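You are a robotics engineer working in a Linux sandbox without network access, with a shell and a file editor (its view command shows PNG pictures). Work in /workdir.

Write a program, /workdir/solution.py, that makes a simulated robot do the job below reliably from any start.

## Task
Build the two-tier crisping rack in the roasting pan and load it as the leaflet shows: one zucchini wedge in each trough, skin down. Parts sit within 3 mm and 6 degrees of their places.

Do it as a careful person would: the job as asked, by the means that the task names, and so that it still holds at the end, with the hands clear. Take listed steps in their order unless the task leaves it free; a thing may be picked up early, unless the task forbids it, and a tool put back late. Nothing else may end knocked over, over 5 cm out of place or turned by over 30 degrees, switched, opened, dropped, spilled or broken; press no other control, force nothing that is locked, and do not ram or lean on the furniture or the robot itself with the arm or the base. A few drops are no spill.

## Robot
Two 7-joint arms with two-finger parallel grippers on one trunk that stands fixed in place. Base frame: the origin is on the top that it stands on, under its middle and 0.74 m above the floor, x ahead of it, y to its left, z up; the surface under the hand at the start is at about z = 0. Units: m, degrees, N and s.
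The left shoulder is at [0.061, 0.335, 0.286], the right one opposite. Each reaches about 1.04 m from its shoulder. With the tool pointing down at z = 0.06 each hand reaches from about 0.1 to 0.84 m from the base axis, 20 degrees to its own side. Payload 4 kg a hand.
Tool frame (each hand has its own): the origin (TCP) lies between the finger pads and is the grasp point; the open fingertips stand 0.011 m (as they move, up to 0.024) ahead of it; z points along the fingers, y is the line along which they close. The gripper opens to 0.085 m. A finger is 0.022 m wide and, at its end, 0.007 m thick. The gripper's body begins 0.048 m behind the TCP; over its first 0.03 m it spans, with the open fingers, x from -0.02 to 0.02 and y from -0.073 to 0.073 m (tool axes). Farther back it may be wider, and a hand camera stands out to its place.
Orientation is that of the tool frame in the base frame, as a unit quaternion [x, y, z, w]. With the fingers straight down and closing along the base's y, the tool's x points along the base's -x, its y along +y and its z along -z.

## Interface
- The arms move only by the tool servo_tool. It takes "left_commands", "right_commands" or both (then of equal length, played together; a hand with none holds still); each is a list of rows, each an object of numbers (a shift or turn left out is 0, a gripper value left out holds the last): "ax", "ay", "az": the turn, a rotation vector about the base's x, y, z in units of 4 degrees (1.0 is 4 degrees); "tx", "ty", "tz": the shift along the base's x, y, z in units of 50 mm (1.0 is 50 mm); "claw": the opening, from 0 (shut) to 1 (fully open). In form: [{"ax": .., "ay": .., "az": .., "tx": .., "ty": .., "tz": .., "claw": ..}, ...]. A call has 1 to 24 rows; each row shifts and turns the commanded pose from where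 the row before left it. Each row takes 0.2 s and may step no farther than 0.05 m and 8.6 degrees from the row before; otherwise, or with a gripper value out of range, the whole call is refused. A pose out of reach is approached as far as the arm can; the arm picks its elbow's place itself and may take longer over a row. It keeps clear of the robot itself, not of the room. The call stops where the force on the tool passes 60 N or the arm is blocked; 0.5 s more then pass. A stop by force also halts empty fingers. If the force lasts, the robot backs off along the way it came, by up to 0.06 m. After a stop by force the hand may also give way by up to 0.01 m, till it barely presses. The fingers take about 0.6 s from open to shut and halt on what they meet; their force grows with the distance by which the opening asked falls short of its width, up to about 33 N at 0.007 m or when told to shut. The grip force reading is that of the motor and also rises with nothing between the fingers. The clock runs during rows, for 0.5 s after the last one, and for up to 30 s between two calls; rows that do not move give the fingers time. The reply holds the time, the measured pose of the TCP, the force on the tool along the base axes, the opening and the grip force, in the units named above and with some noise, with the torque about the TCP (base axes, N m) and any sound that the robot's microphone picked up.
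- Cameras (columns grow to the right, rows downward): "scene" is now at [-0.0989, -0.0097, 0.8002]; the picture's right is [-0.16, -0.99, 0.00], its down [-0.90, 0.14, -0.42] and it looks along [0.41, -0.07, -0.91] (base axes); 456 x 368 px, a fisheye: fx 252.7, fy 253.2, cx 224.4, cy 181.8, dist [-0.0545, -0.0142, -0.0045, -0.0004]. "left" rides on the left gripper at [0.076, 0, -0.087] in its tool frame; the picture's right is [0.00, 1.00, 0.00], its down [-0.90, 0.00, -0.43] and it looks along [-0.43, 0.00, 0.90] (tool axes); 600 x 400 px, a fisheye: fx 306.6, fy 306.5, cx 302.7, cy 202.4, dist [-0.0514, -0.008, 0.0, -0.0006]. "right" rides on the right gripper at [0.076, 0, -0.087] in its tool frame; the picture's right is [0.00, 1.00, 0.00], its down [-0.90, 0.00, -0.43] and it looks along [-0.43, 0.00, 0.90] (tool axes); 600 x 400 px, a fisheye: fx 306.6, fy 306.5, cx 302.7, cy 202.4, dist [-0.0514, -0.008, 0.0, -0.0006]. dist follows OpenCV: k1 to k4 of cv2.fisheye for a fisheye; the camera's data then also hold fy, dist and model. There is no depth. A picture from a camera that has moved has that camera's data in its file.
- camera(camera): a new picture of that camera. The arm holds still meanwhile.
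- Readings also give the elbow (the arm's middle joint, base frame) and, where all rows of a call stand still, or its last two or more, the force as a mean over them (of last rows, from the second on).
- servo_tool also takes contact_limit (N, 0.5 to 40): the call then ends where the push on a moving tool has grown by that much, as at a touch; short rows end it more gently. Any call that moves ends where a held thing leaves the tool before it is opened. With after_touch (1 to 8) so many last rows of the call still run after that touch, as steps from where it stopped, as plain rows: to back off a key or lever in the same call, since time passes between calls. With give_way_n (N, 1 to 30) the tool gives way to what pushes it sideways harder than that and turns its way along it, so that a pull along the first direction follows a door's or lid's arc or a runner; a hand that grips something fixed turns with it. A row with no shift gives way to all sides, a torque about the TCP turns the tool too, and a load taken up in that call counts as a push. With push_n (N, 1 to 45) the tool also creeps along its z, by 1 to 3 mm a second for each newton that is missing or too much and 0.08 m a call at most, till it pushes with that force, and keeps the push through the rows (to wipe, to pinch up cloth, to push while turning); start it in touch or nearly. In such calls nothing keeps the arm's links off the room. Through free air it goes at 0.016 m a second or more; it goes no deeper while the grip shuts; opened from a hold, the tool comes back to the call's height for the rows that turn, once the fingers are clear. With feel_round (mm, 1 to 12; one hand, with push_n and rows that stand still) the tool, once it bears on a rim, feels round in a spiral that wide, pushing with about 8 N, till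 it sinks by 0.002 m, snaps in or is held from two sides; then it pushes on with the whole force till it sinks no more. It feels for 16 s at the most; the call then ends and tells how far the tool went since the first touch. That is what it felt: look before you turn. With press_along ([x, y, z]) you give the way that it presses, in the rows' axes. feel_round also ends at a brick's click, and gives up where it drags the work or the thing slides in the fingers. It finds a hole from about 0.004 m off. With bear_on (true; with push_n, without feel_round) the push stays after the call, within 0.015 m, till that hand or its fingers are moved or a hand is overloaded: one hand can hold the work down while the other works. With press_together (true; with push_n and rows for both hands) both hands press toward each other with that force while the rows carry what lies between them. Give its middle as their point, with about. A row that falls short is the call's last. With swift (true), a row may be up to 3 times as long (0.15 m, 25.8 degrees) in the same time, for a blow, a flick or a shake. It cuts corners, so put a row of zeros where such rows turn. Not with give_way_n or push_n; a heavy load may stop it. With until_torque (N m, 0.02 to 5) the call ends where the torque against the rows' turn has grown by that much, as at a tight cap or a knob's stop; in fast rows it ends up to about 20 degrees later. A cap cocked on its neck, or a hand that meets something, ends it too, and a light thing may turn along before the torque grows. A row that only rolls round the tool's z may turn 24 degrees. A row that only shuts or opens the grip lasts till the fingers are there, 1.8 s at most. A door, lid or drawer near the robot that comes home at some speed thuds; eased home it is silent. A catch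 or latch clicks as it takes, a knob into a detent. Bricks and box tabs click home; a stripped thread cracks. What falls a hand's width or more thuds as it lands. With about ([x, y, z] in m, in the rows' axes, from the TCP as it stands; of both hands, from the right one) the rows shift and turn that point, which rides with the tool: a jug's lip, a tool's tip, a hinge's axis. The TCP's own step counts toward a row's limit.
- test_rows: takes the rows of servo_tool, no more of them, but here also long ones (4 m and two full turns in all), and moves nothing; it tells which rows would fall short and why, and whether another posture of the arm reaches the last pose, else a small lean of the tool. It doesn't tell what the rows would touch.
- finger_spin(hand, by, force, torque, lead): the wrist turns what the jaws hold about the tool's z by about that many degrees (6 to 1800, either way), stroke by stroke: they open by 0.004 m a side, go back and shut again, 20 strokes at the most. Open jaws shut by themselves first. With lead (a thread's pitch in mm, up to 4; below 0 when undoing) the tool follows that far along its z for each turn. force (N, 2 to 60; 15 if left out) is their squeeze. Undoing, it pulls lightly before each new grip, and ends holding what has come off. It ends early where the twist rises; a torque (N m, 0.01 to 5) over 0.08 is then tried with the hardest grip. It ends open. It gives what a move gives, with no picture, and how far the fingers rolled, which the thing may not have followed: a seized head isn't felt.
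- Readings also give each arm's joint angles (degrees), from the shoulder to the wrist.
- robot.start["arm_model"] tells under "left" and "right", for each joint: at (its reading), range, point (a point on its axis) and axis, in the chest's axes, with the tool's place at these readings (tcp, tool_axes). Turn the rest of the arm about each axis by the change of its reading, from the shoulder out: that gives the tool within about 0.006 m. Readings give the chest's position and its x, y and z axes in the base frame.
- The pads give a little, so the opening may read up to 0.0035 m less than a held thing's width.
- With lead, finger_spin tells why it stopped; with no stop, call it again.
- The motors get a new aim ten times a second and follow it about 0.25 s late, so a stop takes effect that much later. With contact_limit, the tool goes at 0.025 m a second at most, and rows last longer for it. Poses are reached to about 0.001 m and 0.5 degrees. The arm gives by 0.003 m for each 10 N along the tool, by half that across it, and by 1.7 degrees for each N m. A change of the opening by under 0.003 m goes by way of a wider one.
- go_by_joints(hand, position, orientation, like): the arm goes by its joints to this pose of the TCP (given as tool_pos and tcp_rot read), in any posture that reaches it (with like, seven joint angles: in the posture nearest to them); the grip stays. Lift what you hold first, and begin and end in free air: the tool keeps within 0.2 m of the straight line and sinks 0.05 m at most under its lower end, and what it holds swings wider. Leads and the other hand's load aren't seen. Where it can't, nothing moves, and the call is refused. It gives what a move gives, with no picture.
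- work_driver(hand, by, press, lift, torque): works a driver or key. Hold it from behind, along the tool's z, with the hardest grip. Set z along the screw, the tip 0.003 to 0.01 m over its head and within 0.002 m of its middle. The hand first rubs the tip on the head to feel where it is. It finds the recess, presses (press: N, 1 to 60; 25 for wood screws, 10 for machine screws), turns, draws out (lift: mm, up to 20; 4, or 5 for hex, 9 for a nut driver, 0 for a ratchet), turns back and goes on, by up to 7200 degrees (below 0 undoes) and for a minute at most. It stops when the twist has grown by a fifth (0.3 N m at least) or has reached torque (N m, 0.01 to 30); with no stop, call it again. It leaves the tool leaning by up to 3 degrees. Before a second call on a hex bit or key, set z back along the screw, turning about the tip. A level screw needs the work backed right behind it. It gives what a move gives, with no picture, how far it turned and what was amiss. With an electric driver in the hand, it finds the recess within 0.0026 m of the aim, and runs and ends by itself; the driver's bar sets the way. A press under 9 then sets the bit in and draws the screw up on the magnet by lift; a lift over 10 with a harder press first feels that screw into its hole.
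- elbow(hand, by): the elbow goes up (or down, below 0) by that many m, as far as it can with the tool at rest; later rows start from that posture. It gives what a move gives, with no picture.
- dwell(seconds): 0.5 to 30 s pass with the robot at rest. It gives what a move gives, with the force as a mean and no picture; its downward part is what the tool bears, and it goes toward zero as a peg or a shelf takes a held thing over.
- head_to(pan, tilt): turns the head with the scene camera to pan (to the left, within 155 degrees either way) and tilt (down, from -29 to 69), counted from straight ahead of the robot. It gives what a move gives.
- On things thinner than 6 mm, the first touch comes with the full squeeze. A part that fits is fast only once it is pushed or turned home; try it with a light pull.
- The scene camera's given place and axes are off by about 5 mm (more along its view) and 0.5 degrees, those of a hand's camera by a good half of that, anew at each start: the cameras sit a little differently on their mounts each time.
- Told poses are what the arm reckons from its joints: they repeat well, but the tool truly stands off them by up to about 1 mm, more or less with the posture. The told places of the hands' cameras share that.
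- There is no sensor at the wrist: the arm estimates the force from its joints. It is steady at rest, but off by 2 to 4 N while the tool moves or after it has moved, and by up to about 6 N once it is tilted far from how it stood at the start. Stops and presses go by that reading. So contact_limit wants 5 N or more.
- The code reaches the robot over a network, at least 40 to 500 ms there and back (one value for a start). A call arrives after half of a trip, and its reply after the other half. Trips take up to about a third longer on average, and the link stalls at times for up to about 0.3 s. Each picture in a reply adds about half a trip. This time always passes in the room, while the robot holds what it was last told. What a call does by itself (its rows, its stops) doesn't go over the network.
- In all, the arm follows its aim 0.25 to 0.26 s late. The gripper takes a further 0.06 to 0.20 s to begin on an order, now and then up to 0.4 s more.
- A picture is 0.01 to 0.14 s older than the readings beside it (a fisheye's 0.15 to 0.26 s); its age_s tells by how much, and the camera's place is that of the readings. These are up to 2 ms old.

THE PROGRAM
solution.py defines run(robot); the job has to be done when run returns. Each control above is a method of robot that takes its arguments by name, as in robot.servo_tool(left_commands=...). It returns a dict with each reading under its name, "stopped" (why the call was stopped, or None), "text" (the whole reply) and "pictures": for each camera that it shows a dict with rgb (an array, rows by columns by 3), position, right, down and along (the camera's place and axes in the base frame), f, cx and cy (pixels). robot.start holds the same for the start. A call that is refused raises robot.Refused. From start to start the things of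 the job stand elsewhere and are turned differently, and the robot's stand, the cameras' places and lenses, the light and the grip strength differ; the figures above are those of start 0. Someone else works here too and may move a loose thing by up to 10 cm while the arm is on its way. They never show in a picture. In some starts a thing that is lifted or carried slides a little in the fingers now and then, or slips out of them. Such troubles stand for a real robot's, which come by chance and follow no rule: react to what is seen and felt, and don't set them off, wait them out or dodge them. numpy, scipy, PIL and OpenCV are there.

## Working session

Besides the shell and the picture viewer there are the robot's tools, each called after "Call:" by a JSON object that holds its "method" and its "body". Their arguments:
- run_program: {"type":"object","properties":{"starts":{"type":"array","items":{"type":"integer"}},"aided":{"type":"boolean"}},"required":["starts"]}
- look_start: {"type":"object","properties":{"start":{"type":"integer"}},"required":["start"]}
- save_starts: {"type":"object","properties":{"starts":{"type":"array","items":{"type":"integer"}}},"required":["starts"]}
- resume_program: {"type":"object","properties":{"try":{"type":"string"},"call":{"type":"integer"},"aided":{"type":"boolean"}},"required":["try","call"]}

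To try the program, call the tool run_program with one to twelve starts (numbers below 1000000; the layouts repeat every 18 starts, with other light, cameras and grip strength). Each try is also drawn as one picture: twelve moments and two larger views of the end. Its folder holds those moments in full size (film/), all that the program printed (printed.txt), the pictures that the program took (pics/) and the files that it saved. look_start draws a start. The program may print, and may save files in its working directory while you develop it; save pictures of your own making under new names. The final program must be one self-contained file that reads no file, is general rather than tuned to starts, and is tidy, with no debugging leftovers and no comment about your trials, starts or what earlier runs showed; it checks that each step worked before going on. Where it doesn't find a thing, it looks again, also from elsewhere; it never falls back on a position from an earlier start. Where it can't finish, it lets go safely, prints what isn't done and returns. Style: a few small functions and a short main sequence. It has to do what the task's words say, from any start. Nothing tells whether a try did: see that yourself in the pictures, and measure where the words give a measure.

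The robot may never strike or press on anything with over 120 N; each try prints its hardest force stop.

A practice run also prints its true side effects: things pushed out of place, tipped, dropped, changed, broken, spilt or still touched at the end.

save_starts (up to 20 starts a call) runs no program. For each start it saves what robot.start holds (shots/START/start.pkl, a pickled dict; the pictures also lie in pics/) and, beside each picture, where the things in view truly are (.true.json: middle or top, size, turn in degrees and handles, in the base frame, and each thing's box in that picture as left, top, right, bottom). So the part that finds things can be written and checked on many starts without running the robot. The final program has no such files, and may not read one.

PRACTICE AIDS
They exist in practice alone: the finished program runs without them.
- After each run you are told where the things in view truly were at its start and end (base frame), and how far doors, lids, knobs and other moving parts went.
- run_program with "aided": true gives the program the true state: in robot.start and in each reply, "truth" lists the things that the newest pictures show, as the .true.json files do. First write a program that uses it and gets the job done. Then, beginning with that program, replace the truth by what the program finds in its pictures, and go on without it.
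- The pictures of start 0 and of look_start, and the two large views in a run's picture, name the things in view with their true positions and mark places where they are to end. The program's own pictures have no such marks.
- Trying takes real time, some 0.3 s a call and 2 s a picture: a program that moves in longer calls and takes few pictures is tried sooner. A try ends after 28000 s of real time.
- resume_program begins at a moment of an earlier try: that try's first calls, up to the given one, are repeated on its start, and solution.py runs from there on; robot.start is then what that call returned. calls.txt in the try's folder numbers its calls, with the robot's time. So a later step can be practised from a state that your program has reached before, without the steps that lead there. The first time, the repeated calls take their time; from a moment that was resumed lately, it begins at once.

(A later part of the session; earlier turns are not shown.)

```bash
cd /workdir && cat src/f_arm.py src/g_plan.py
```

```text
# ---------------------------------------------------------------- the arms

TRAVEL_HEIGHT = 0.23
ROW_KEYS = ("tx", "ty", "tz", "ax", "ay", "az")


class Trouble(Exception):
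    """A step did not go as planned."""


class NoRoom(Trouble):
    """A closer look has ruled out the planned grip; nothing has been touched."""


def steps(start, end, length=0.03, angle=6):
    """Poses on the straight way from start to end."""
    count = 1 + int(max(np.linalg.norm((end - start)[:3, 3]) / length, angle_between(start, end) / angle))
    return [between(start, end, (k + 1) / count) for k in range(count)]


class Arm:
    def __init__(self, robot, hand):
        self.robot, self.hand = robot, hand
        self.read(robot.start)
        self.taken = None  # the part in the fingers, a pose to put it back in and the tool's pose for that
        self.mount, self.gain = inv(self.pose) @ camera_pose(robot.start["pictures"][hand]), None

    def read(self, reply):
        self.pose = pose(Rotation.from_quat(reply[self.hand + "_tcp_rot"]).as_matrix(), reply[self.hand + "_tool_pos"])
        self.opening, self.stopped = min(reply[self.hand + "_grip_width"], FULL_OPENING), reply.get("stopped")

    def servo(self, rows, **options):
        try:
            self.read(self.robot.servo_tool(**{self.hand + "_commands": rows}, **options))
        except self.robot.Refused as refusal:
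            raise Trouble(f"a move was refused: {refusal}")

    def follow(self, path, **options):
        """Moves through these poses till it is stopped; what comes off an empty hand is no reason to stop."""
        while path:
            now, path = path[:24], path[24:]
            self.servo([dict(zip(ROW_KEYS, np.r_[(b - a)[:3, 3] / 0.05, rotation_between(a, b) / 4].tolist()))
                        for a, b in zip([self.pose] + now, now)], **options)
            if self.stopped and (self.taken or "left the tool" not in self.stopped):
                return
            if self.stopped:
                passed = np.argmin([np.linalg.norm((T - self.pose)[:3, 3]) for T in now])
                path = steps(self.pose, now[passed]) + now[passed + 1:] + path

    def check_at(self, T, tolerance):
        if self.stopped or np.linalg.norm((self.pose - T)[:3, 3]) > tolerance:
            raise Trouble(f"the {self.hand} hand did not get there: {self.stopped or 'it fell short'}")

    def slide(self, T, length=0.03):
        """Moves the tool along a straight line."""
        self.follow(steps(self.pose, T, length))
        self.check_at(T, 0.006)

    def withdraw(self, T):
        """Moves slowly away from what the tool touches."""
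        self.follow(steps(self.pose, T, 0.012))

    def home_in(self, T):
        """Takes up what a level move to T has left over."""
        for _ in range(3):
            if not self.stopped and (apart(self.pose, T) > 0.0003 or angle_between(self.pose, T) > 0.2):
                self.follow([at_height(T, self.pose[2, 3])])

    def sweep(self, T):
        """Moves the tool in an arc that keeps the arm's posture, without dipping."""
        a, b = solve_arm(self.hand, self.pose), solve_arm(self.hand, T)
        shares = np.linspace(0, 1, 2 + int(max(abs(b - a).max() / 3, apart(self.pose, T) / 0.025)))[1:]
        path = [at_height(arm_at(self.hand, a + (b - a) * k)[0], between(self.pose, T, k)[2, 3]) for k in shares[:-1]] + [T]
        self.follow([step for p, q in zip([self.pose] + path, path) for step in steps(p, q, 0.04, 8)])
        self.check_at(T, 0.01)

    def go(self, T):
        """Moves by the joints to a pose in free air and takes the elbow-up posture there."""
        q, s = solve_arm(self.hand, T).tolist(), SIDE[self.hand]
        try:
            self.read(self.robot.go_by_joints(hand=self.hand, position=T[:3, 3].tolist(),
                                              orientation=Rotation.from_matrix(T[:3, :3]).as_quat().tolist(),
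                                              like=[-s * q[0], q[1], 0, q[2], s * q[3], q[4], s * q[5]]))
        except self.robot.Refused:
            self.sweep(T)
        self.check_at(T, 0.01)

    def rise(self, z=TRAVEL_HEIGHT):
        """Lifts the tool to this height, at first straight up."""
        if self.pose[2, 3] < z - 0.01:
            clear = shift(z=min(0.05, z - self.pose[2, 3])) @ self.pose
            top = overhead(self.hand, self.pose, z)
            self.follow(steps(self.pose, clear, 0.012) + steps(clear, top))
            self.check_at(top, 0.02)

    def lower(self, T, beyond):
        """Moves down to T and a little beyond, gently at the end, unless it touches; returns how far above T it ended."""
        near = between(T, self.pose, 0.007 / max(self.pose[2, 3] - T[2, 3], 0.007))
        for end, length in ((near, 0.005), (shift(z=-beyond) @ T, 0.0015)):
            self.follow(steps(self.pose, end, length), contact_limit=6)
            if self.stopped:
                break
        return self.pose[2, 3] - T[2, 3]

    def grip(self, opening):
        self.servo([{"claw": opening / FULL_OPENING}, {}])

    def snap(self):
        self.read(self.robot.dwell(seconds=0.5))
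        return self.robot.camera(camera=self.hand)["pictures"][self.hand], self.pose, self.opening

    def view(self, picture, tool, opening):
        view = View(picture, tool @ self.mount, self.gain)
        view.hide(moved(tool, np.r_[finger_balls(opening), hand_balls(opening)]))
        view.clear[int(0.91 * len(view.clear)):] = 0
        return view

    def look(self):
        return self.view(*self.snap())

    def tour(self, poses):
        """Views from all these poses; the first tour also calibrates the camera."""
        shots = []
        self.rise()
        self.grip(FULL_OPENING)
        for T in (T for T in poses if joint_margin(solve_arm(self.hand, T)) > 0):
            self.go(T)
            shots.append(self.snap())
        if self.gain is None:
            self.mount, self.gain, _ = calibrate([picture for picture, _, _ in shots], self.mount)
        return [self.view(*shot) for shot in shots]


# ---------------------------------------------------------------- choosing hand, part and grip

Grip = namedtuple("Grip", "width opening squeeze release hover")
Move = namedtuple("Move", "cost arm part turned grasp seat placed")
Shove = namedtuple("Shove", "cost arm part grip grasp way")
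Draw = namedtuple("Draw", "cost arm part grasp helper pin")
Handover = namedtuple("Handover", "cost arm part grasp helper shown taken")

GRIPS = {"tray": Grip(0.012, 0.022, 0, 0.018, 0.05),
         "post": Grip(0.019, 0.028, 0, 0.027, 0.07),
         "wedge": Grip(0.031, 0.036, 0.0262, 0.033, 0.055),
         "fallen wedge": Grip(0.0245, 0.036, 0.02, 0.036, 0.055)}
RIDGE_GRIP = Grip(0.021, 0.027, 0.019, 0.027, 0.055)
LOOSE_GRIP = Grip(0.016, 0.016, 0.016, 0.016, 0.055)
NO_MOVE = Move(np.inf, *[None] * 6)
PIN_OPENING = 0.042
HANDOVER = np.array([0.38, 0, 0.27])
PULL = (shift(-0.012, 0, 0.013), shift(-0.055, 0, 0.027), shift(-0.09, 0, 0.06))
TOUCHES_CLOTH, STUCK_IN_CLOTH = 0.3, 0.48
SLIPPERY_LEAN = (5, 14)  # between these leans the corners of the pads let a wedge roll out


def cheapest(options):
    return min(options, key=lambda option: option[0])


def symmetries(model):
    """The turns that leave a part as it is."""
    if model is POST:
        return [pose(rot(X, flip) @ rot(Z, yaw)) for flip in (0, 180) for yaw in range(0, 360, 30)]
    return [pose(rot(Z, yaw)) for yaw in (0, 180)]


def tips_at(point, width, lean, deeper):
    """The tool pose whose fingertips reach this much deeper than the point."""
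    return pointing_down(point, 0, lean) @ shift(z=deeper - fingertip(width))


def down_to(depth, lean):
    """How deep leaning fingertips go for their lower corners to reach this depth."""
    return (depth - 0.01 * abs(np.sin(np.radians(lean)))) / np.cos(np.radians(lean))


def grasps(model):
    """Tool poses in the part's frame, each with a cost for being less than ideal."""
    width = GRIPS[model.name].width
    if model is TRAY:
        return [(tips_at((0, 0, 0.036), width, lean, 0.012), (lean / 25) ** 2) for lean in (0, -10, 10, -20, 20)]
    if model is FALLEN:
        return [(inv(ON_SIDE) @ pose(rot(X, -15), (x, 0.002, 0.006)) @ S @ tips_at(0 * Z, width, lean, down_to(0, lean)),
                 (x / 0.03) ** 2 + (lean / 12) ** 2)
                for x in (-0.028, -0.014, 0.014, 0.028) for S in symmetries(model) for lean in (0, -18, 18, -24, 24)]
    if model is WEDGE:
        return [(tips_at((x, 0, 0), width, lean, down_to(0, lean)), (x / 0.04) ** 2 + (x / 0.035) ** 4 + (lean / 16) ** 2)
                for x in np.arange(-0.04, 0.041, 0.01) for lean in (0, -3, 3, -17, 17, -23, 23, -29, 29, -35, 35)]
    return ([(tips_at((0, 0, 0.003), width, lean, 0.015), (lean / 45) ** 2) for lean in (0, -15, 15, -30, 30)] +
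            [(tips_at((0, 0, 0), width, s * (90 - lean), down_to(0.0075, lean)), 1.5) for s in SIGNS for lean in (45, 32, 0)])


def astride(z, opening):
    """Tool poses that bring the fingertips to this height on either side of a wedge's middle."""
    return [S @ tips_at((0, 0, z), opening, lean, down_to(0, lean)) for S in symmetries(WEDGE) for lean in range(-30, 31, 10)]


def levelled(T):
    """The pose rolled about its x axis till its y axis is level."""
    across = unit(np.cross(Z, T[:3, 0]))
    return pose(np.c_[T[:3, 0], across, np.cross(T[:3, 0], across)], T[:3, 3])


def squared(cell, part):
    """A part's pose as it rests: not sunk into the ground, and a post upright or with its y axis level."""
    sunk = -0.001 - cell.height(part.balls())
    if part.model is FALLEN:
        return shift(z=sunk * (sunk > -0.005)) @ levelled(part.pose @ inv(ON_SIDE)) @ ON_SIDE
    T = shift(z=max(0, sunk)) @ part.pose
    if part.model is POST:
        return upright(T[:3, 3], 0) if tilt_of(T) < 30 else levelled(T @ pose(rot(Y, -90))) @ pose(rot(Y, 90))
    return T


def footprint(wedge):
    return upright(wedge.pose[:3, 3] * [1, 1, 0], yaw_of(wedge.pose))


def level_way(start, x, y, z, yaw):
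    """The way in a part's own frame for a shift and turn that are counted as if it lay level."""
    level = upright(start[:3, 3], yaw_of(start))
    return inv(start) @ level @ upright((x, y, z), yaw) @ inv(level) @ start


def effort(cell, arm, tool, opening, obstacles, slack=0.0):
    """A cost for bringing the tool down to this pose, infinite where it can't be done."""
    if tool[2, 2] > -0.45:
        return np.inf
    q = solve_arm(arm.hand, tool)
    margin = min(joint_margin(q), joint_margin(solve_arm(arm.hand, shift(z=0.06) @ tool))) + 700 * slack
    if margin < 0:
        return np.inf
    fingers, hand = moved(tool, finger_balls(opening)), moved(tool, hand_balls(opening))
    links = arm_at(arm.hand, q)[1]
    body = np.r_[hand, links]
    finger_gap = clearance(fingers, obstacles, 0.1) + slack
    body_gap = slack + min(clearance(body, obstacles, 0.1), clearance(hand, np.r_[arm_base(arm.hand), links[:7]]),
                           lowest(hand) - 0.02, (body[:, 1] - body[:, 3]).min() - cell.right_edge - 0.01)
    if finger_gap < -0.001 or body_gap < 0.001 or cell.height(fingers) + slack < -0.003:
        return np.inf
    return (3 * np.exp(-finger_gap / 0.002) + 3 * np.exp(-body_gap / 0.008) + 2 * np.exp(-margin / 5) +
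            0.3 * (q[5] / 160) ** 2 + 0.3 * (tilt_of(tool) / 45) ** 2)


def best_pick(cell, arm, part, grasp, obstacles, like):
    """The cost and the part's turned pose for the easiest way to take it with this grasp."""
    options = [(np.inf, None)]
    for T in (squared(cell, part) @ S for S in symmetries(part.model)):
        tool = T @ grasp
        change = 0 if like is None else angle_between(like, tool)
        if change < 35:
            cost = effort(cell, arm, tool, GRIPS[part.model.name].opening, obstacles, 0 if like is None else 0.001)
            options.append((cost + 2 * cell.failures(tool) + change / 30, T))
    return cheapest(options)


def best_place(cell, arm, seats, grasp, obstacles, slack=0.0):
    """The cost, the seat and the part's turn for the easiest way to set it down with this grasp."""
    model = seats[0].model
    return cheapest((effort(cell, arm, seat.tool(S @ grasp), GRIPS[model.name].release, obstacles, slack) + 0.01 * k, seat, S)
                    for k, seat in enumerate(seats) for S in symmetries(model))


def plan(cell, arms, parts, seats, like=None):
    """The easiest move of one of these parts to one of these seats; with like, the tool is turned about like that."""
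    best = NO_MOVE
    for arm in arms:
        round_seats = cell.obstacles(arm, parts if len(parts) == 1 else [])
        round_parts = [cell.obstacles(arm, [part]) for part in parts]
        for grasp, penalty in sorted(grasps(seats[0].model), key=lambda option: option[1]):
            if penalty < best.cost:
                place_cost, seat, placed = best_place(cell, arm, seats, grasp, round_seats)
                for part, obstacles in zip(parts, round_parts):
                    if penalty + place_cost < best.cost:
                        pick_cost, turned = best_pick(cell, arm, part, grasp, obstacles, like)
                        if penalty + place_cost + pick_cost < best.cost:
                            best = Move(penalty + place_cost + pick_cost, arm, part, turned, grasp, seat, placed)
    return best


def plan_detour(cell, part, seats):
    """A move to a bare spot of the mat; with seats, to one from which the part can then be brought there."""
    for spot in islice(cell.bare_spots(part), 60):
        move = plan(cell, cell.arms, [part], [spot])
        if move.arm and (not seats or plan(cell, cell.arms, [Thing(part.model, spot.pose)], seats).cost < 6):
            return move
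    return NO_MOVE


def spare_place(cell, arm, part, grasp):
    """A pose on the bare mat in which this arm can lay a wedge down and in which it is easy to take again."""
    obstacles = {other: cell.obstacles(other, [part]) for other in cell.arms}
    plain, _ = min(grasps(WEDGE), key=lambda option: option[1])
    options = ((cost + min(best_place(cell, other, [spot], plain, obstacles[other])[0] for other in cell.arms), spot.pose @ S)
               for spot in cell.bare_spots(part) for cost, _, S in [best_place(cell, arm, [spot], grasp, obstacles[arm])]
               if cost < np.inf)
    cost, place = cheapest([(np.inf, None), *islice(options, 30)])
    if cost == np.inf:
        raise Trouble("there is no room to lay the wedge down")
    return place


def plan_shove(cell, part, grip, tools, way, soft=()):
    """The easiest way to slide a part where it lies; the tool poses and the way are in the part's frame."""
    start = squared(cell, part)
    return cheapest(Shove(sum(effort(cell, arm, T @ tool, grip.opening, obstacles) for T in (start, start @ way)) / 4,
                          arm, part, grip, tool, way)
                    for arm in cell.arms for obstacles in [cell.obstacles(arm, [part, *soft])] for tool in tools)


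def plan_freeing(cell, part, seats):
    """The best small sideways shove of a hemmed-in wedge, with the cost of then taking it included."""
    start, options = squared(cell, part), [NO_MOVE]
    others = cell.others([part])
    least = min(clearance(moved(start, WEDGE.balls), others), 0.002) - 0.0005
    for y, yaw in product((-0.03, -0.019, -0.012, -0.007, -0.003, 0.003, 0.007, 0.012, 0.019, 0.03), (0, -12, 12)):
        way = level_way(start, 0, y, 0, yaw)
        if all(clearance(moved(T, WEDGE.balls), others) > least for T in steps(start, start @ way, 0.005)):
            shove = plan_shove(cell, part, LOOSE_GRIP, astride(0.014, LOOSE_GRIP.width), way)
            with part.supposed(levelled(start @ way)):
                then = plan(cell, cell.arms, [part], seats[:1])
            options.append(shove._replace(cost=1 + part.shoves + shove.cost + 20 * abs(y) + abs(yaw) / 25 + then.cost))
    return cheapest(options)


def pulls(cell, part, places, leans):
    """Tool poses for pinching a stuck wedge near its free end, in the frame of its footprint."""
    options = []
    for x, lean, S in product(places, leans, symmetries(WEDGE)):
        under = apply(part.pose, x * X)
        z = under[2] - min(0.005, cell.height(np.array([(*under, 0)])))
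        tool = tips_at((x, 0, z), 0.031, lean, down_to(0, lean)) @ S
        against_wedge = np.degrees(np.arcsin(abs((footprint(part) @ tool)[:3, 2] @ part.pose[:3, 0])))
        if not SLIPPERY_LEAN[0] < against_wedge < SLIPPERY_LEAN[1]:
            options.append(tool)
    return options


def plan_drawing(cell, part):
    """The easiest way for one hand to pull a stuck wedge out while the other, astride it, holds the cloth down."""
    def feasible(arm, tools, opening, ways=()):
        obstacles = cell.obstacles(arm, [part, cell.cloth])
        return [(cost, T, body_balls(arm.hand, start @ T, opening))
                for T in tools for cost in [effort(cell, arm, start @ T, opening, obstacles)] if cost < np.inf and
                all(clearance(body_balls(arm.hand, start @ way @ T, opening), obstacles, 0.1) > 0.004 for way in ways)]

    start, options = footprint(part), [NO_MOVE]
    grips = pulls(cell, part, (-0.033, -0.028, -0.023), range(-20, -61, -8))
    pins = [tips_at((0.03, 0, 0.004), PIN_OPENING, lean, 0) @ S for lean in (0, 8, 16, 24) for S in symmetries(WEDGE)]
    for arm, helper in permutations(cell.arms):
        pulling = feasible(arm, grips, GRIPS["wedge"].opening, PULL)
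        pinning = feasible(helper, pins, PIN_OPENING) if pulling else []
        for (pull_cost, grasp, puller), (pin_cost, pin, pinner) in product(pulling, pinning):
            gap = clearance(pinner, puller, 0.03)
            if gap > 0.008:
                options.append(Draw(pull_cost + pin_cost + 0.01 / gap + (tilt_of(pin) / 20) ** 2, arm, part, grasp, helper, pin))
    return cheapest(options)


def plan_towing(cell, part):
    """The best short tow of a stuck wedge, cloth and all, to where it can be drawn out even if it springs back a little."""
    def drawing_cost(x, y, yaw):
        with part.supposed(footprint(part) @ upright((x, y, PLATTER_RIM - 0.002), yaw)):
            free = clearance(part.balls(), cell.others([part, cell.cloth, cell.platter])) > 0.005
            return plan_drawing(cell, part).cost if free else np.inf

    start, best = squared(cell, part), NO_MOVE
    tools = [inv(start) @ footprint(part) @ tool for tool in pulls(cell, part, (-0.025, -0.018), range(-14, 15, 7))]
    for x, y, yaw in product(np.arange(0, 0.13, 0.015), (0, -0.015, 0.015, -0.03, 0.03), range(-45, 46, 15)):
        way = level_way(start, -x, y, max(PLATTER_RIM + 0.007 - start[2, 3], 0), yaw)
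        cost = 100 * np.hypot(x, y) + abs(yaw) / 25
        for back in (0.008, 0):
            cost += drawing_cost(back - x, y, yaw) / 2 if cost < best.cost else np.inf
        if cost < best.cost:
            tow = plan_shove(cell, part, GRIPS["wedge"], tools, way, [cell.cloth])
            best = cheapest([best, tow._replace(cost=tow.cost + cost)])
    return best


def plan_pinching(cell, arms, here, there):
    """The arm and the tool's pose for pinching the heap of cloth here and drawing it there."""
    tools = [tips_at((*here, PLATTER_RIM + 0.006), 0, 0, 0) @ upright(0 * Z, yaw) for yaw in range(0, 360, 30)]
    cost, arm, tool = cheapest((sum(effort(cell, arm, T, FULL_OPENING, obstacles, 0.004) for T in (tool, shift(*there - here) @ tool)),
                                arm, tool) for arm in arms for obstacles in [cell.obstacles(arm, [cell.cloth])] for tool in tools)
    if cost == np.inf:
        raise Trouble("the cloth is out of reach")
    return arm, tool


def plan_righting(cell, part):
    """The easiest way for one hand to lift a fallen wedge and hold it out, ridge first, to the other."""
    options = [NO_MOVE]
    for arm, helper in permutations(cell.arms):
        facing, obstacles = upright(0 * Z, 90 - 90 * SIDE[arm.hand]), cell.obstacles(arm, [part])
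        shown = shift(*HANDOVER) @ facing @ pose(rot(X, 69))
        for grasp, penalty in grasps(FALLEN):
            tool = squared(cell, part) @ grasp
            if joint_margin(solve_arm(arm.hand, shown @ grasp)) > 5:
                cost = penalty + effort(cell, arm, tool, GRIPS[FALLEN.name].opening, obstacles) + 2 * cell.failures(tool)
                taken = shift(-0.015 * np.sign(apply(grasp, 0.023 * Z)[0])) @ facing @ tips_at(0 * Z, 0.031, 0, 0.001)
                options.append(Handover(cost, arm, part, grasp, helper, shown, taken))
    return cheapest(options)


def plan_clearing(cell, seats):
    """A move that takes the topmost stray part out of the pan, straight to its seat if it is the one needed."""
    strays = sorted(filter(cell.over_pan, cell.loose()), key=lambda part: -part.pose[2, 3])
    for part in strays:
        if part.model is FALLEN:
            return plan_righting(cell, part)
        move = plan(cell, cell.arms, [part], seats) if strays == [part] and part.model is seats[0].model else NO_MOVE
        move = move if move.arm else plan_detour(cell, part, None)
        if move.arm:
            return move
    return NO_MOVE


def plan_taking(cell, parts, seats):
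    """A move of one of these parts to a seat, else a shove or a detour that prepares one."""
    step = plan(cell, cell.arms, parts, seats)
    if seats[0].model is WEDGE and step.cost > 4.5:
        step = cheapest([step] + [plan_freeing(cell, part, seats) for part in parts])
    return step if step.cost < np.inf else cheapest([step] + [plan_detour(cell, part, seats) for part in parts])


def next_steps(cell, seats):
    """Steps toward filling these seats, in order of preference.

    Strays in the pan go first. A wedge in cloth goes last, but one that is stuck is freed before the posts are in the way."""
    model = seats[0].model
    parts = [part for part in cell.loose() if part.model is model]
    yield plan_clearing(cell, seats)
    if model is POST and len(seats) == len(SOCKETS):
        yield from (way(cell, part) for part in cell.loose() if part.in_cloth > STUCK_IN_CLOTH for way in (plan_drawing, plan_towing))
    yield plan_taking(cell, [part for part in parts if part.in_cloth < TOUCHES_CLOTH], seats)
    yield from (plan_righting(cell, part) for part in cell.loose() if part.model is FALLEN and model is WEDGE)
    for part in parts:
        if part.in_cloth >= TOUCHES_CLOTH:
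            yield plan_drawing(cell, part)
            yield plan_towing(cell, part) if part.in_cloth > STUCK_IN_CLOTH else plan_taking(cell, [part], seats)


def plan_next(cell, seats):
    for step in next_steps(cell, seats):
        if step.cost < np.inf:
            return step
    raise Trouble(f"no {seats[0].model.name} can be taken")


def plan_correction(cell, seat):
    """A shove that brings a seated tray or wedge to its place; the fingers centre a wedge as they close on its ridge."""
    way = inv(seat.error())
    x, y, z = way[:3, 3]
    if seat.model is TRAY and abs(z) < 0.003:
        tools = [S @ grasps(TRAY)[0][0] for S in symmetries(TRAY)]
        return plan_shove(cell, seat.part, GRIPS["tray"], tools, upright((x, y, 0), yaw_of(way)))
    if seat.model is WEDGE:
        return plan_shove(cell, seat.part, RIDGE_GRIP, [shift(-x) @ way @ T for T in astride(0.009, RIDGE_GRIP.width)], shift(x))
    return NO_MOVE
```

```bash
cd /workdir && cat src/h_cell.py
```

```text
# ---------------------------------------------------------------- what is known of the mat

KEY_POINTS = {"tray": np.c_[SOCKETS, np.zeros(4)], "post": np.zeros((1, 3)), "wedge": np.outer(WEDGE_RADIUS / 2, Z)}
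LEAST_SHARE = {"tray": 0.33, "post": 0.2, "wedge": 0.4, "fallen wedge": 0.3, "roasting pan": 0.3, "platter": 0.3}


class Seat:
    """The place of one part, given in the frame of the part in another seat; the part comes in rolled by roll."""

    def __init__(self, model, name, base=None, offset=np.eye(4), roll=0):
        self.model, self.name, self.base, self.offset, self.roll = model, name, base, offset, roll
        self.part = None

    @property
    def pose(self):
        return self.base.part.pose @ self.offset if self.base else self.offset

    @property
    def ideal(self):
        """The place in the pan if all parts under it sit exactly."""
        return self.base.ideal @ self.offset if self.base else self.part.pose

    def tool(self, grasp):
        """The tool's pose for setting down a part held with this grasp; fingertips stay just above a trough's flanks."""
        T = self.pose @ pose(rot(X, self.roll)) @ grasp
        if self.model is WEDGE and self.base:
            return shift(z=max(0, self.pose[2, 3] + TROUGH_DEPTH - lowest(moved(T, finger_balls(0.031))))) @ T
        return T

    def above(self, T, height):
        """A pose moved back along the way in."""
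        return shift(*rot(self.pose[:3, 0], self.roll) @ Z * height) @ T

    def error(self, part=None):
        """A part's pose in the frame of its ideal place, which is turned the same way round."""
        return min((S @ inv(self.ideal) @ (part or self.part).pose for S in symmetries(self.model)), key=lambda T: -T.trace())

    def misfit(self, part=None):
        """How far a part is off, as a share of the 3 mm and 6 degrees allowed."""
        off, points = self.error(part), KEY_POINTS[self.model.name]
        x, y, z = abs(apply(off, points) - points).T
        return max(*np.hypot(x, y) / 0.003, *z / 0.006, (tilt_of(off) if self.model is POST else angle_between(np.eye(4), off)) / 6)

    def take(self, part, T):
        part.put(T, self.base and self.base.part)
        self.part = part


def rack_stages(pan):
    """The seats in the order of the leaflet; wedges beside a tray's handle come in leaning away from it."""
    lower = Seat(TRAY, "lower tray", pan, shift(z=PAN_FLOOR))
    upper = Seat(TRAY, "upper tray", lower, shift(z=TRAY_HEIGHT + POST_BODY))
    posts = [Seat(POST, "post", lower, shift(x, y, TRAY_HEIGHT + POST_BODY / 2)) for x, y in SOCKETS]
    below, above = ([Seat(WEDGE, f"wedge on the {tray.name}", tray, shift(0, y, TROUGH_FLOOR), -5 * np.sign(y) * (abs(y) < 0.05))
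                     for y in TROUGHS] for tray in (lower, upper))
    return [[lower], below, posts, [upper], above]


class Cell:
    def __init__(self, robot):
        self.arms = [Arm(robot, hand) for hand in SIDE]
        robot.head_to(pan=0, tilt=68)
        self.right_edge, self.left_edge = find_mat(robot.camera(camera="scene")["pictures"]["scene"])
        root = Seat(PAN, "roasting pan")
        self.pan = root.part = Thing(PAN, np.eye(4))
        self.stages = rack_stages(root)
        self.seats = sum(self.stages, [])
        self.things, self.platter, self.cloth, self.bare = [], None, None, None
        self.failed_picks, self.doubts, self.tours = [], [], 0
        self.inspector, self.gauge, self.cloth_home = None, None, None

    def parking(self, arm):
        return pointing_down((0.27, np.clip(0.06 + 0.66 * SIDE[arm.hand], self.right_edge + 0.17, self.left_edge), 0.33), 0)

    def park(self, but=None):
        for arm in sorted(self.arms, key=lambda arm: -SIDE[arm.hand] * arm.pose[1, 3]):
            if arm is not but and not np.allclose(arm.pose, self.parking(arm), atol=0.02):
                arm.rise()
                arm.go(self.parking(arm))

    def others(self, but):
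        return np.vstack([thing.balls() for thing in self.things if thing not in but])

    def obstacles(self, arm, but):
        other, = [other for other in self.arms if other is not arm]
        parked = body_balls(other.hand, self.parking(other)) + (0, 0, 0, 0.012)
        return np.vstack([MAST, arm_base(other.hand), parked, self.others(but)])

    def loose(self):
        return [thing for thing in self.things if thing.model.name in GRIPS and not thing.base]

    def failures(self, tool):
        return sum(apart(tool, failed) < 0.012 and angle_between(tool, failed) < 25 for failed in self.failed_picks)

    def over_pan(self, part):
        return (abs(apply(inv(self.pan.pose), part.balls()[:, :3])[:, :2]) < (0.068, 0.137)).all(1).any()

    def height(self, balls):
        """How far these balls are above the mat or the platter's floor."""
        on_platter = (abs(apply(inv(self.platter.pose), balls[:, :3])[:, :2]) < (0.124, 0.112)).all(1)
        return (balls[:, 2] - balls[:, 3] - PLATTER_FLOOR * on_platter).min()

    def next_seats(self):
        """The empty seats of the first stage that isn't complete."""
        return next(filter(None, ([seat for seat in stage if not seat.part] for stage in self.stages)), [])

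    def top_seats(self):
        """The topmost tray's seat and the filled seats on it."""
        trays = [seat for seat in self.seats if seat.model is TRAY and seat.part][-1:]
        return trays + [seat for seat in self.seats if seat.part and seat.base in trays]

    def vacate(self, seat):
        for above in self.seats:
            if above.base is seat and above.part:
                self.vacate(above)
        seat.part.put(seat.part.pose, None)
        seat.part = None

    def bare_spots(self, part):
        """Seats on the bare mat with room for this part, nearest first."""
        roomy = self.bare[self.bare[:, 2] > 0.025, :2]
        others = self.others([part])
        ways = resting([0], 30) if part.model is not POST else [shift(z=0.037)] + resting([POST_RADIUS], 30, 180, pose(rot(Y, 90)))
        spots = (shift(*xy) @ way for xy in sorted(roomy[::13], key=lambda xy: np.hypot(*(xy - part.pose[:2, 3]))) for way in ways)
        return (Seat(part.model, "spare spot", None, T) for T in spots for balls in [moved(T, part.model.balls)]
                if cdist(balls[:, :2], roomy).min(1).max() < 0.008 and clearance(balls, others) > 0.025)

    def update(self, thing, views, freedom=None, last=1):
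        """Fits a thing to these views, with its load and what is held masked; tells whether they show it."""
        model, held = thing.model, thing.base in self.arms
        covers = [other for other in self.things if other is not thing and other.base and
                  (other.base in self.arms or thing in (other.base, other.base.base))]
        views = [(view.without_cloth() if model is WEDGE else view).without(covers) for view in views]
        if model is POST and held:
            T, thing.share = find_slide(views, thing.pose)
        else:
            guesses = [thing.pose] + [levelled(thing.pose)] * (model is WEDGE and not thing.base and bool(abs(thing.pose[2, 1]) > 0.1))
            T, share = max((refine(views, HELD_WEDGE if model is WEDGE and held else model, guess, freedom or model.freedom,
                                   2 if model is PAN else last) for guess in guesses), key=lambda found: found[1])
            thing.share = share - (chance(views[-1:], T) if model is POST else 0)
        if thing.share > LEAST_SHARE[model.name]:
            thing.put(T, thing.base)
        return thing.share > LEAST_SHARE[model.name]

    def tour(self):
        """Views of the whole mat from both hand cameras, from other places than the last time."""
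        views, ys = [], np.linspace(self.right_edge + 0.2, self.left_edge - 0.2, 8 + self.tours % 3)
        self.tours += 1
        for arm in self.arms:
            self.park(but=arm)
            s = SIDE[arm.hand]
            own = sorted(ys[s * ys > -0.05], key=lambda y: -s * y)
            spots = [(0.26, y, 0.25) for y in own] + [(0.43, y - s * 0.07, 0.25) for y in own[::-1]]
            views += arm.tour([pointing_down(spot, -90 * s) for spot in spots])
        return views

    def find_pan(self, views, area):
        if not (self.things and self.update(self.pan, nearest(views, self.pan.pose)[::-1])):
            pan, = find(views, PAN, area, resting([0], 3), 1)
            if pan.share < LEAST_SHARE[PAN.name]:
                raise Trouble("the roasting pan was not found")
            self.pan.put(min((pan.pose @ S for S in symmetries(PAN)), key=partial(angle_between, self.pan.pose)), None)

    def identify(self, views):
        """Finds the pan and all loose things anew; seated parts stay with the pan."""
        area = [(0.03, self.right_edge + 0.02), (0.6, self.left_edge - 0.02)]
        self.find_pan(views, area)
        self.platter, = find(views, PLATTER, area, resting([0], 3), 1)
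        leaflet, = find(views, LEAFLET, area, resting([0], 3, 90), 1)
        self.things = [self.pan, self.platter, leaflet] + [seat.part for seat in self.seats if seat.part]
        for model in (TRAY, WEDGE, POST):
            missing = sum(seat.model is model and not seat.part for seat in self.seats)
            found = find_parts(views, model, area) if missing else []
            for part in found:
                part.share = merit(views, part) - 0.1 * sum(apart(part.pose, T) < 0.015 for T in self.doubts)
            for part in sorted(found, key=lambda part: -part.share):
                x, y, _ = apply(inv(leaflet.pose), part.pose[:3, 3])
                printed = x > -0.005 and abs(y) < 0.23
                if missing and not printed and part.share > LEAST_SHARE[model.name] and not part.overlaps(self.things):
                    self.things.append(part)
                    missing -= 1
        self.cloth, self.bare = find_cloth(views, area), patches(views, area, "blue", MAT_BLUE)
        self.things.append(self.cloth)
        for part in self.loose():
            if part.model is WEDGE:
                part.local = max((part.pose @ S for S in symmetries(WEDGE)), key=partial(in_cloth, views))
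                part.in_cloth = in_cloth(views, part.pose)

    def survey(self):
        """Looks over the whole mat; a part that lies close to an empty seat counts as seated."""
        self.identify(self.tour())
        for seat, part in product(self.seats, self.loose()):
            if seat.base.part and not seat.part and part.model is seat.model and seat.misfit(part) < 3.5:
                seat.take(part, seat.pose if seat.model is POST else part.pose)
```

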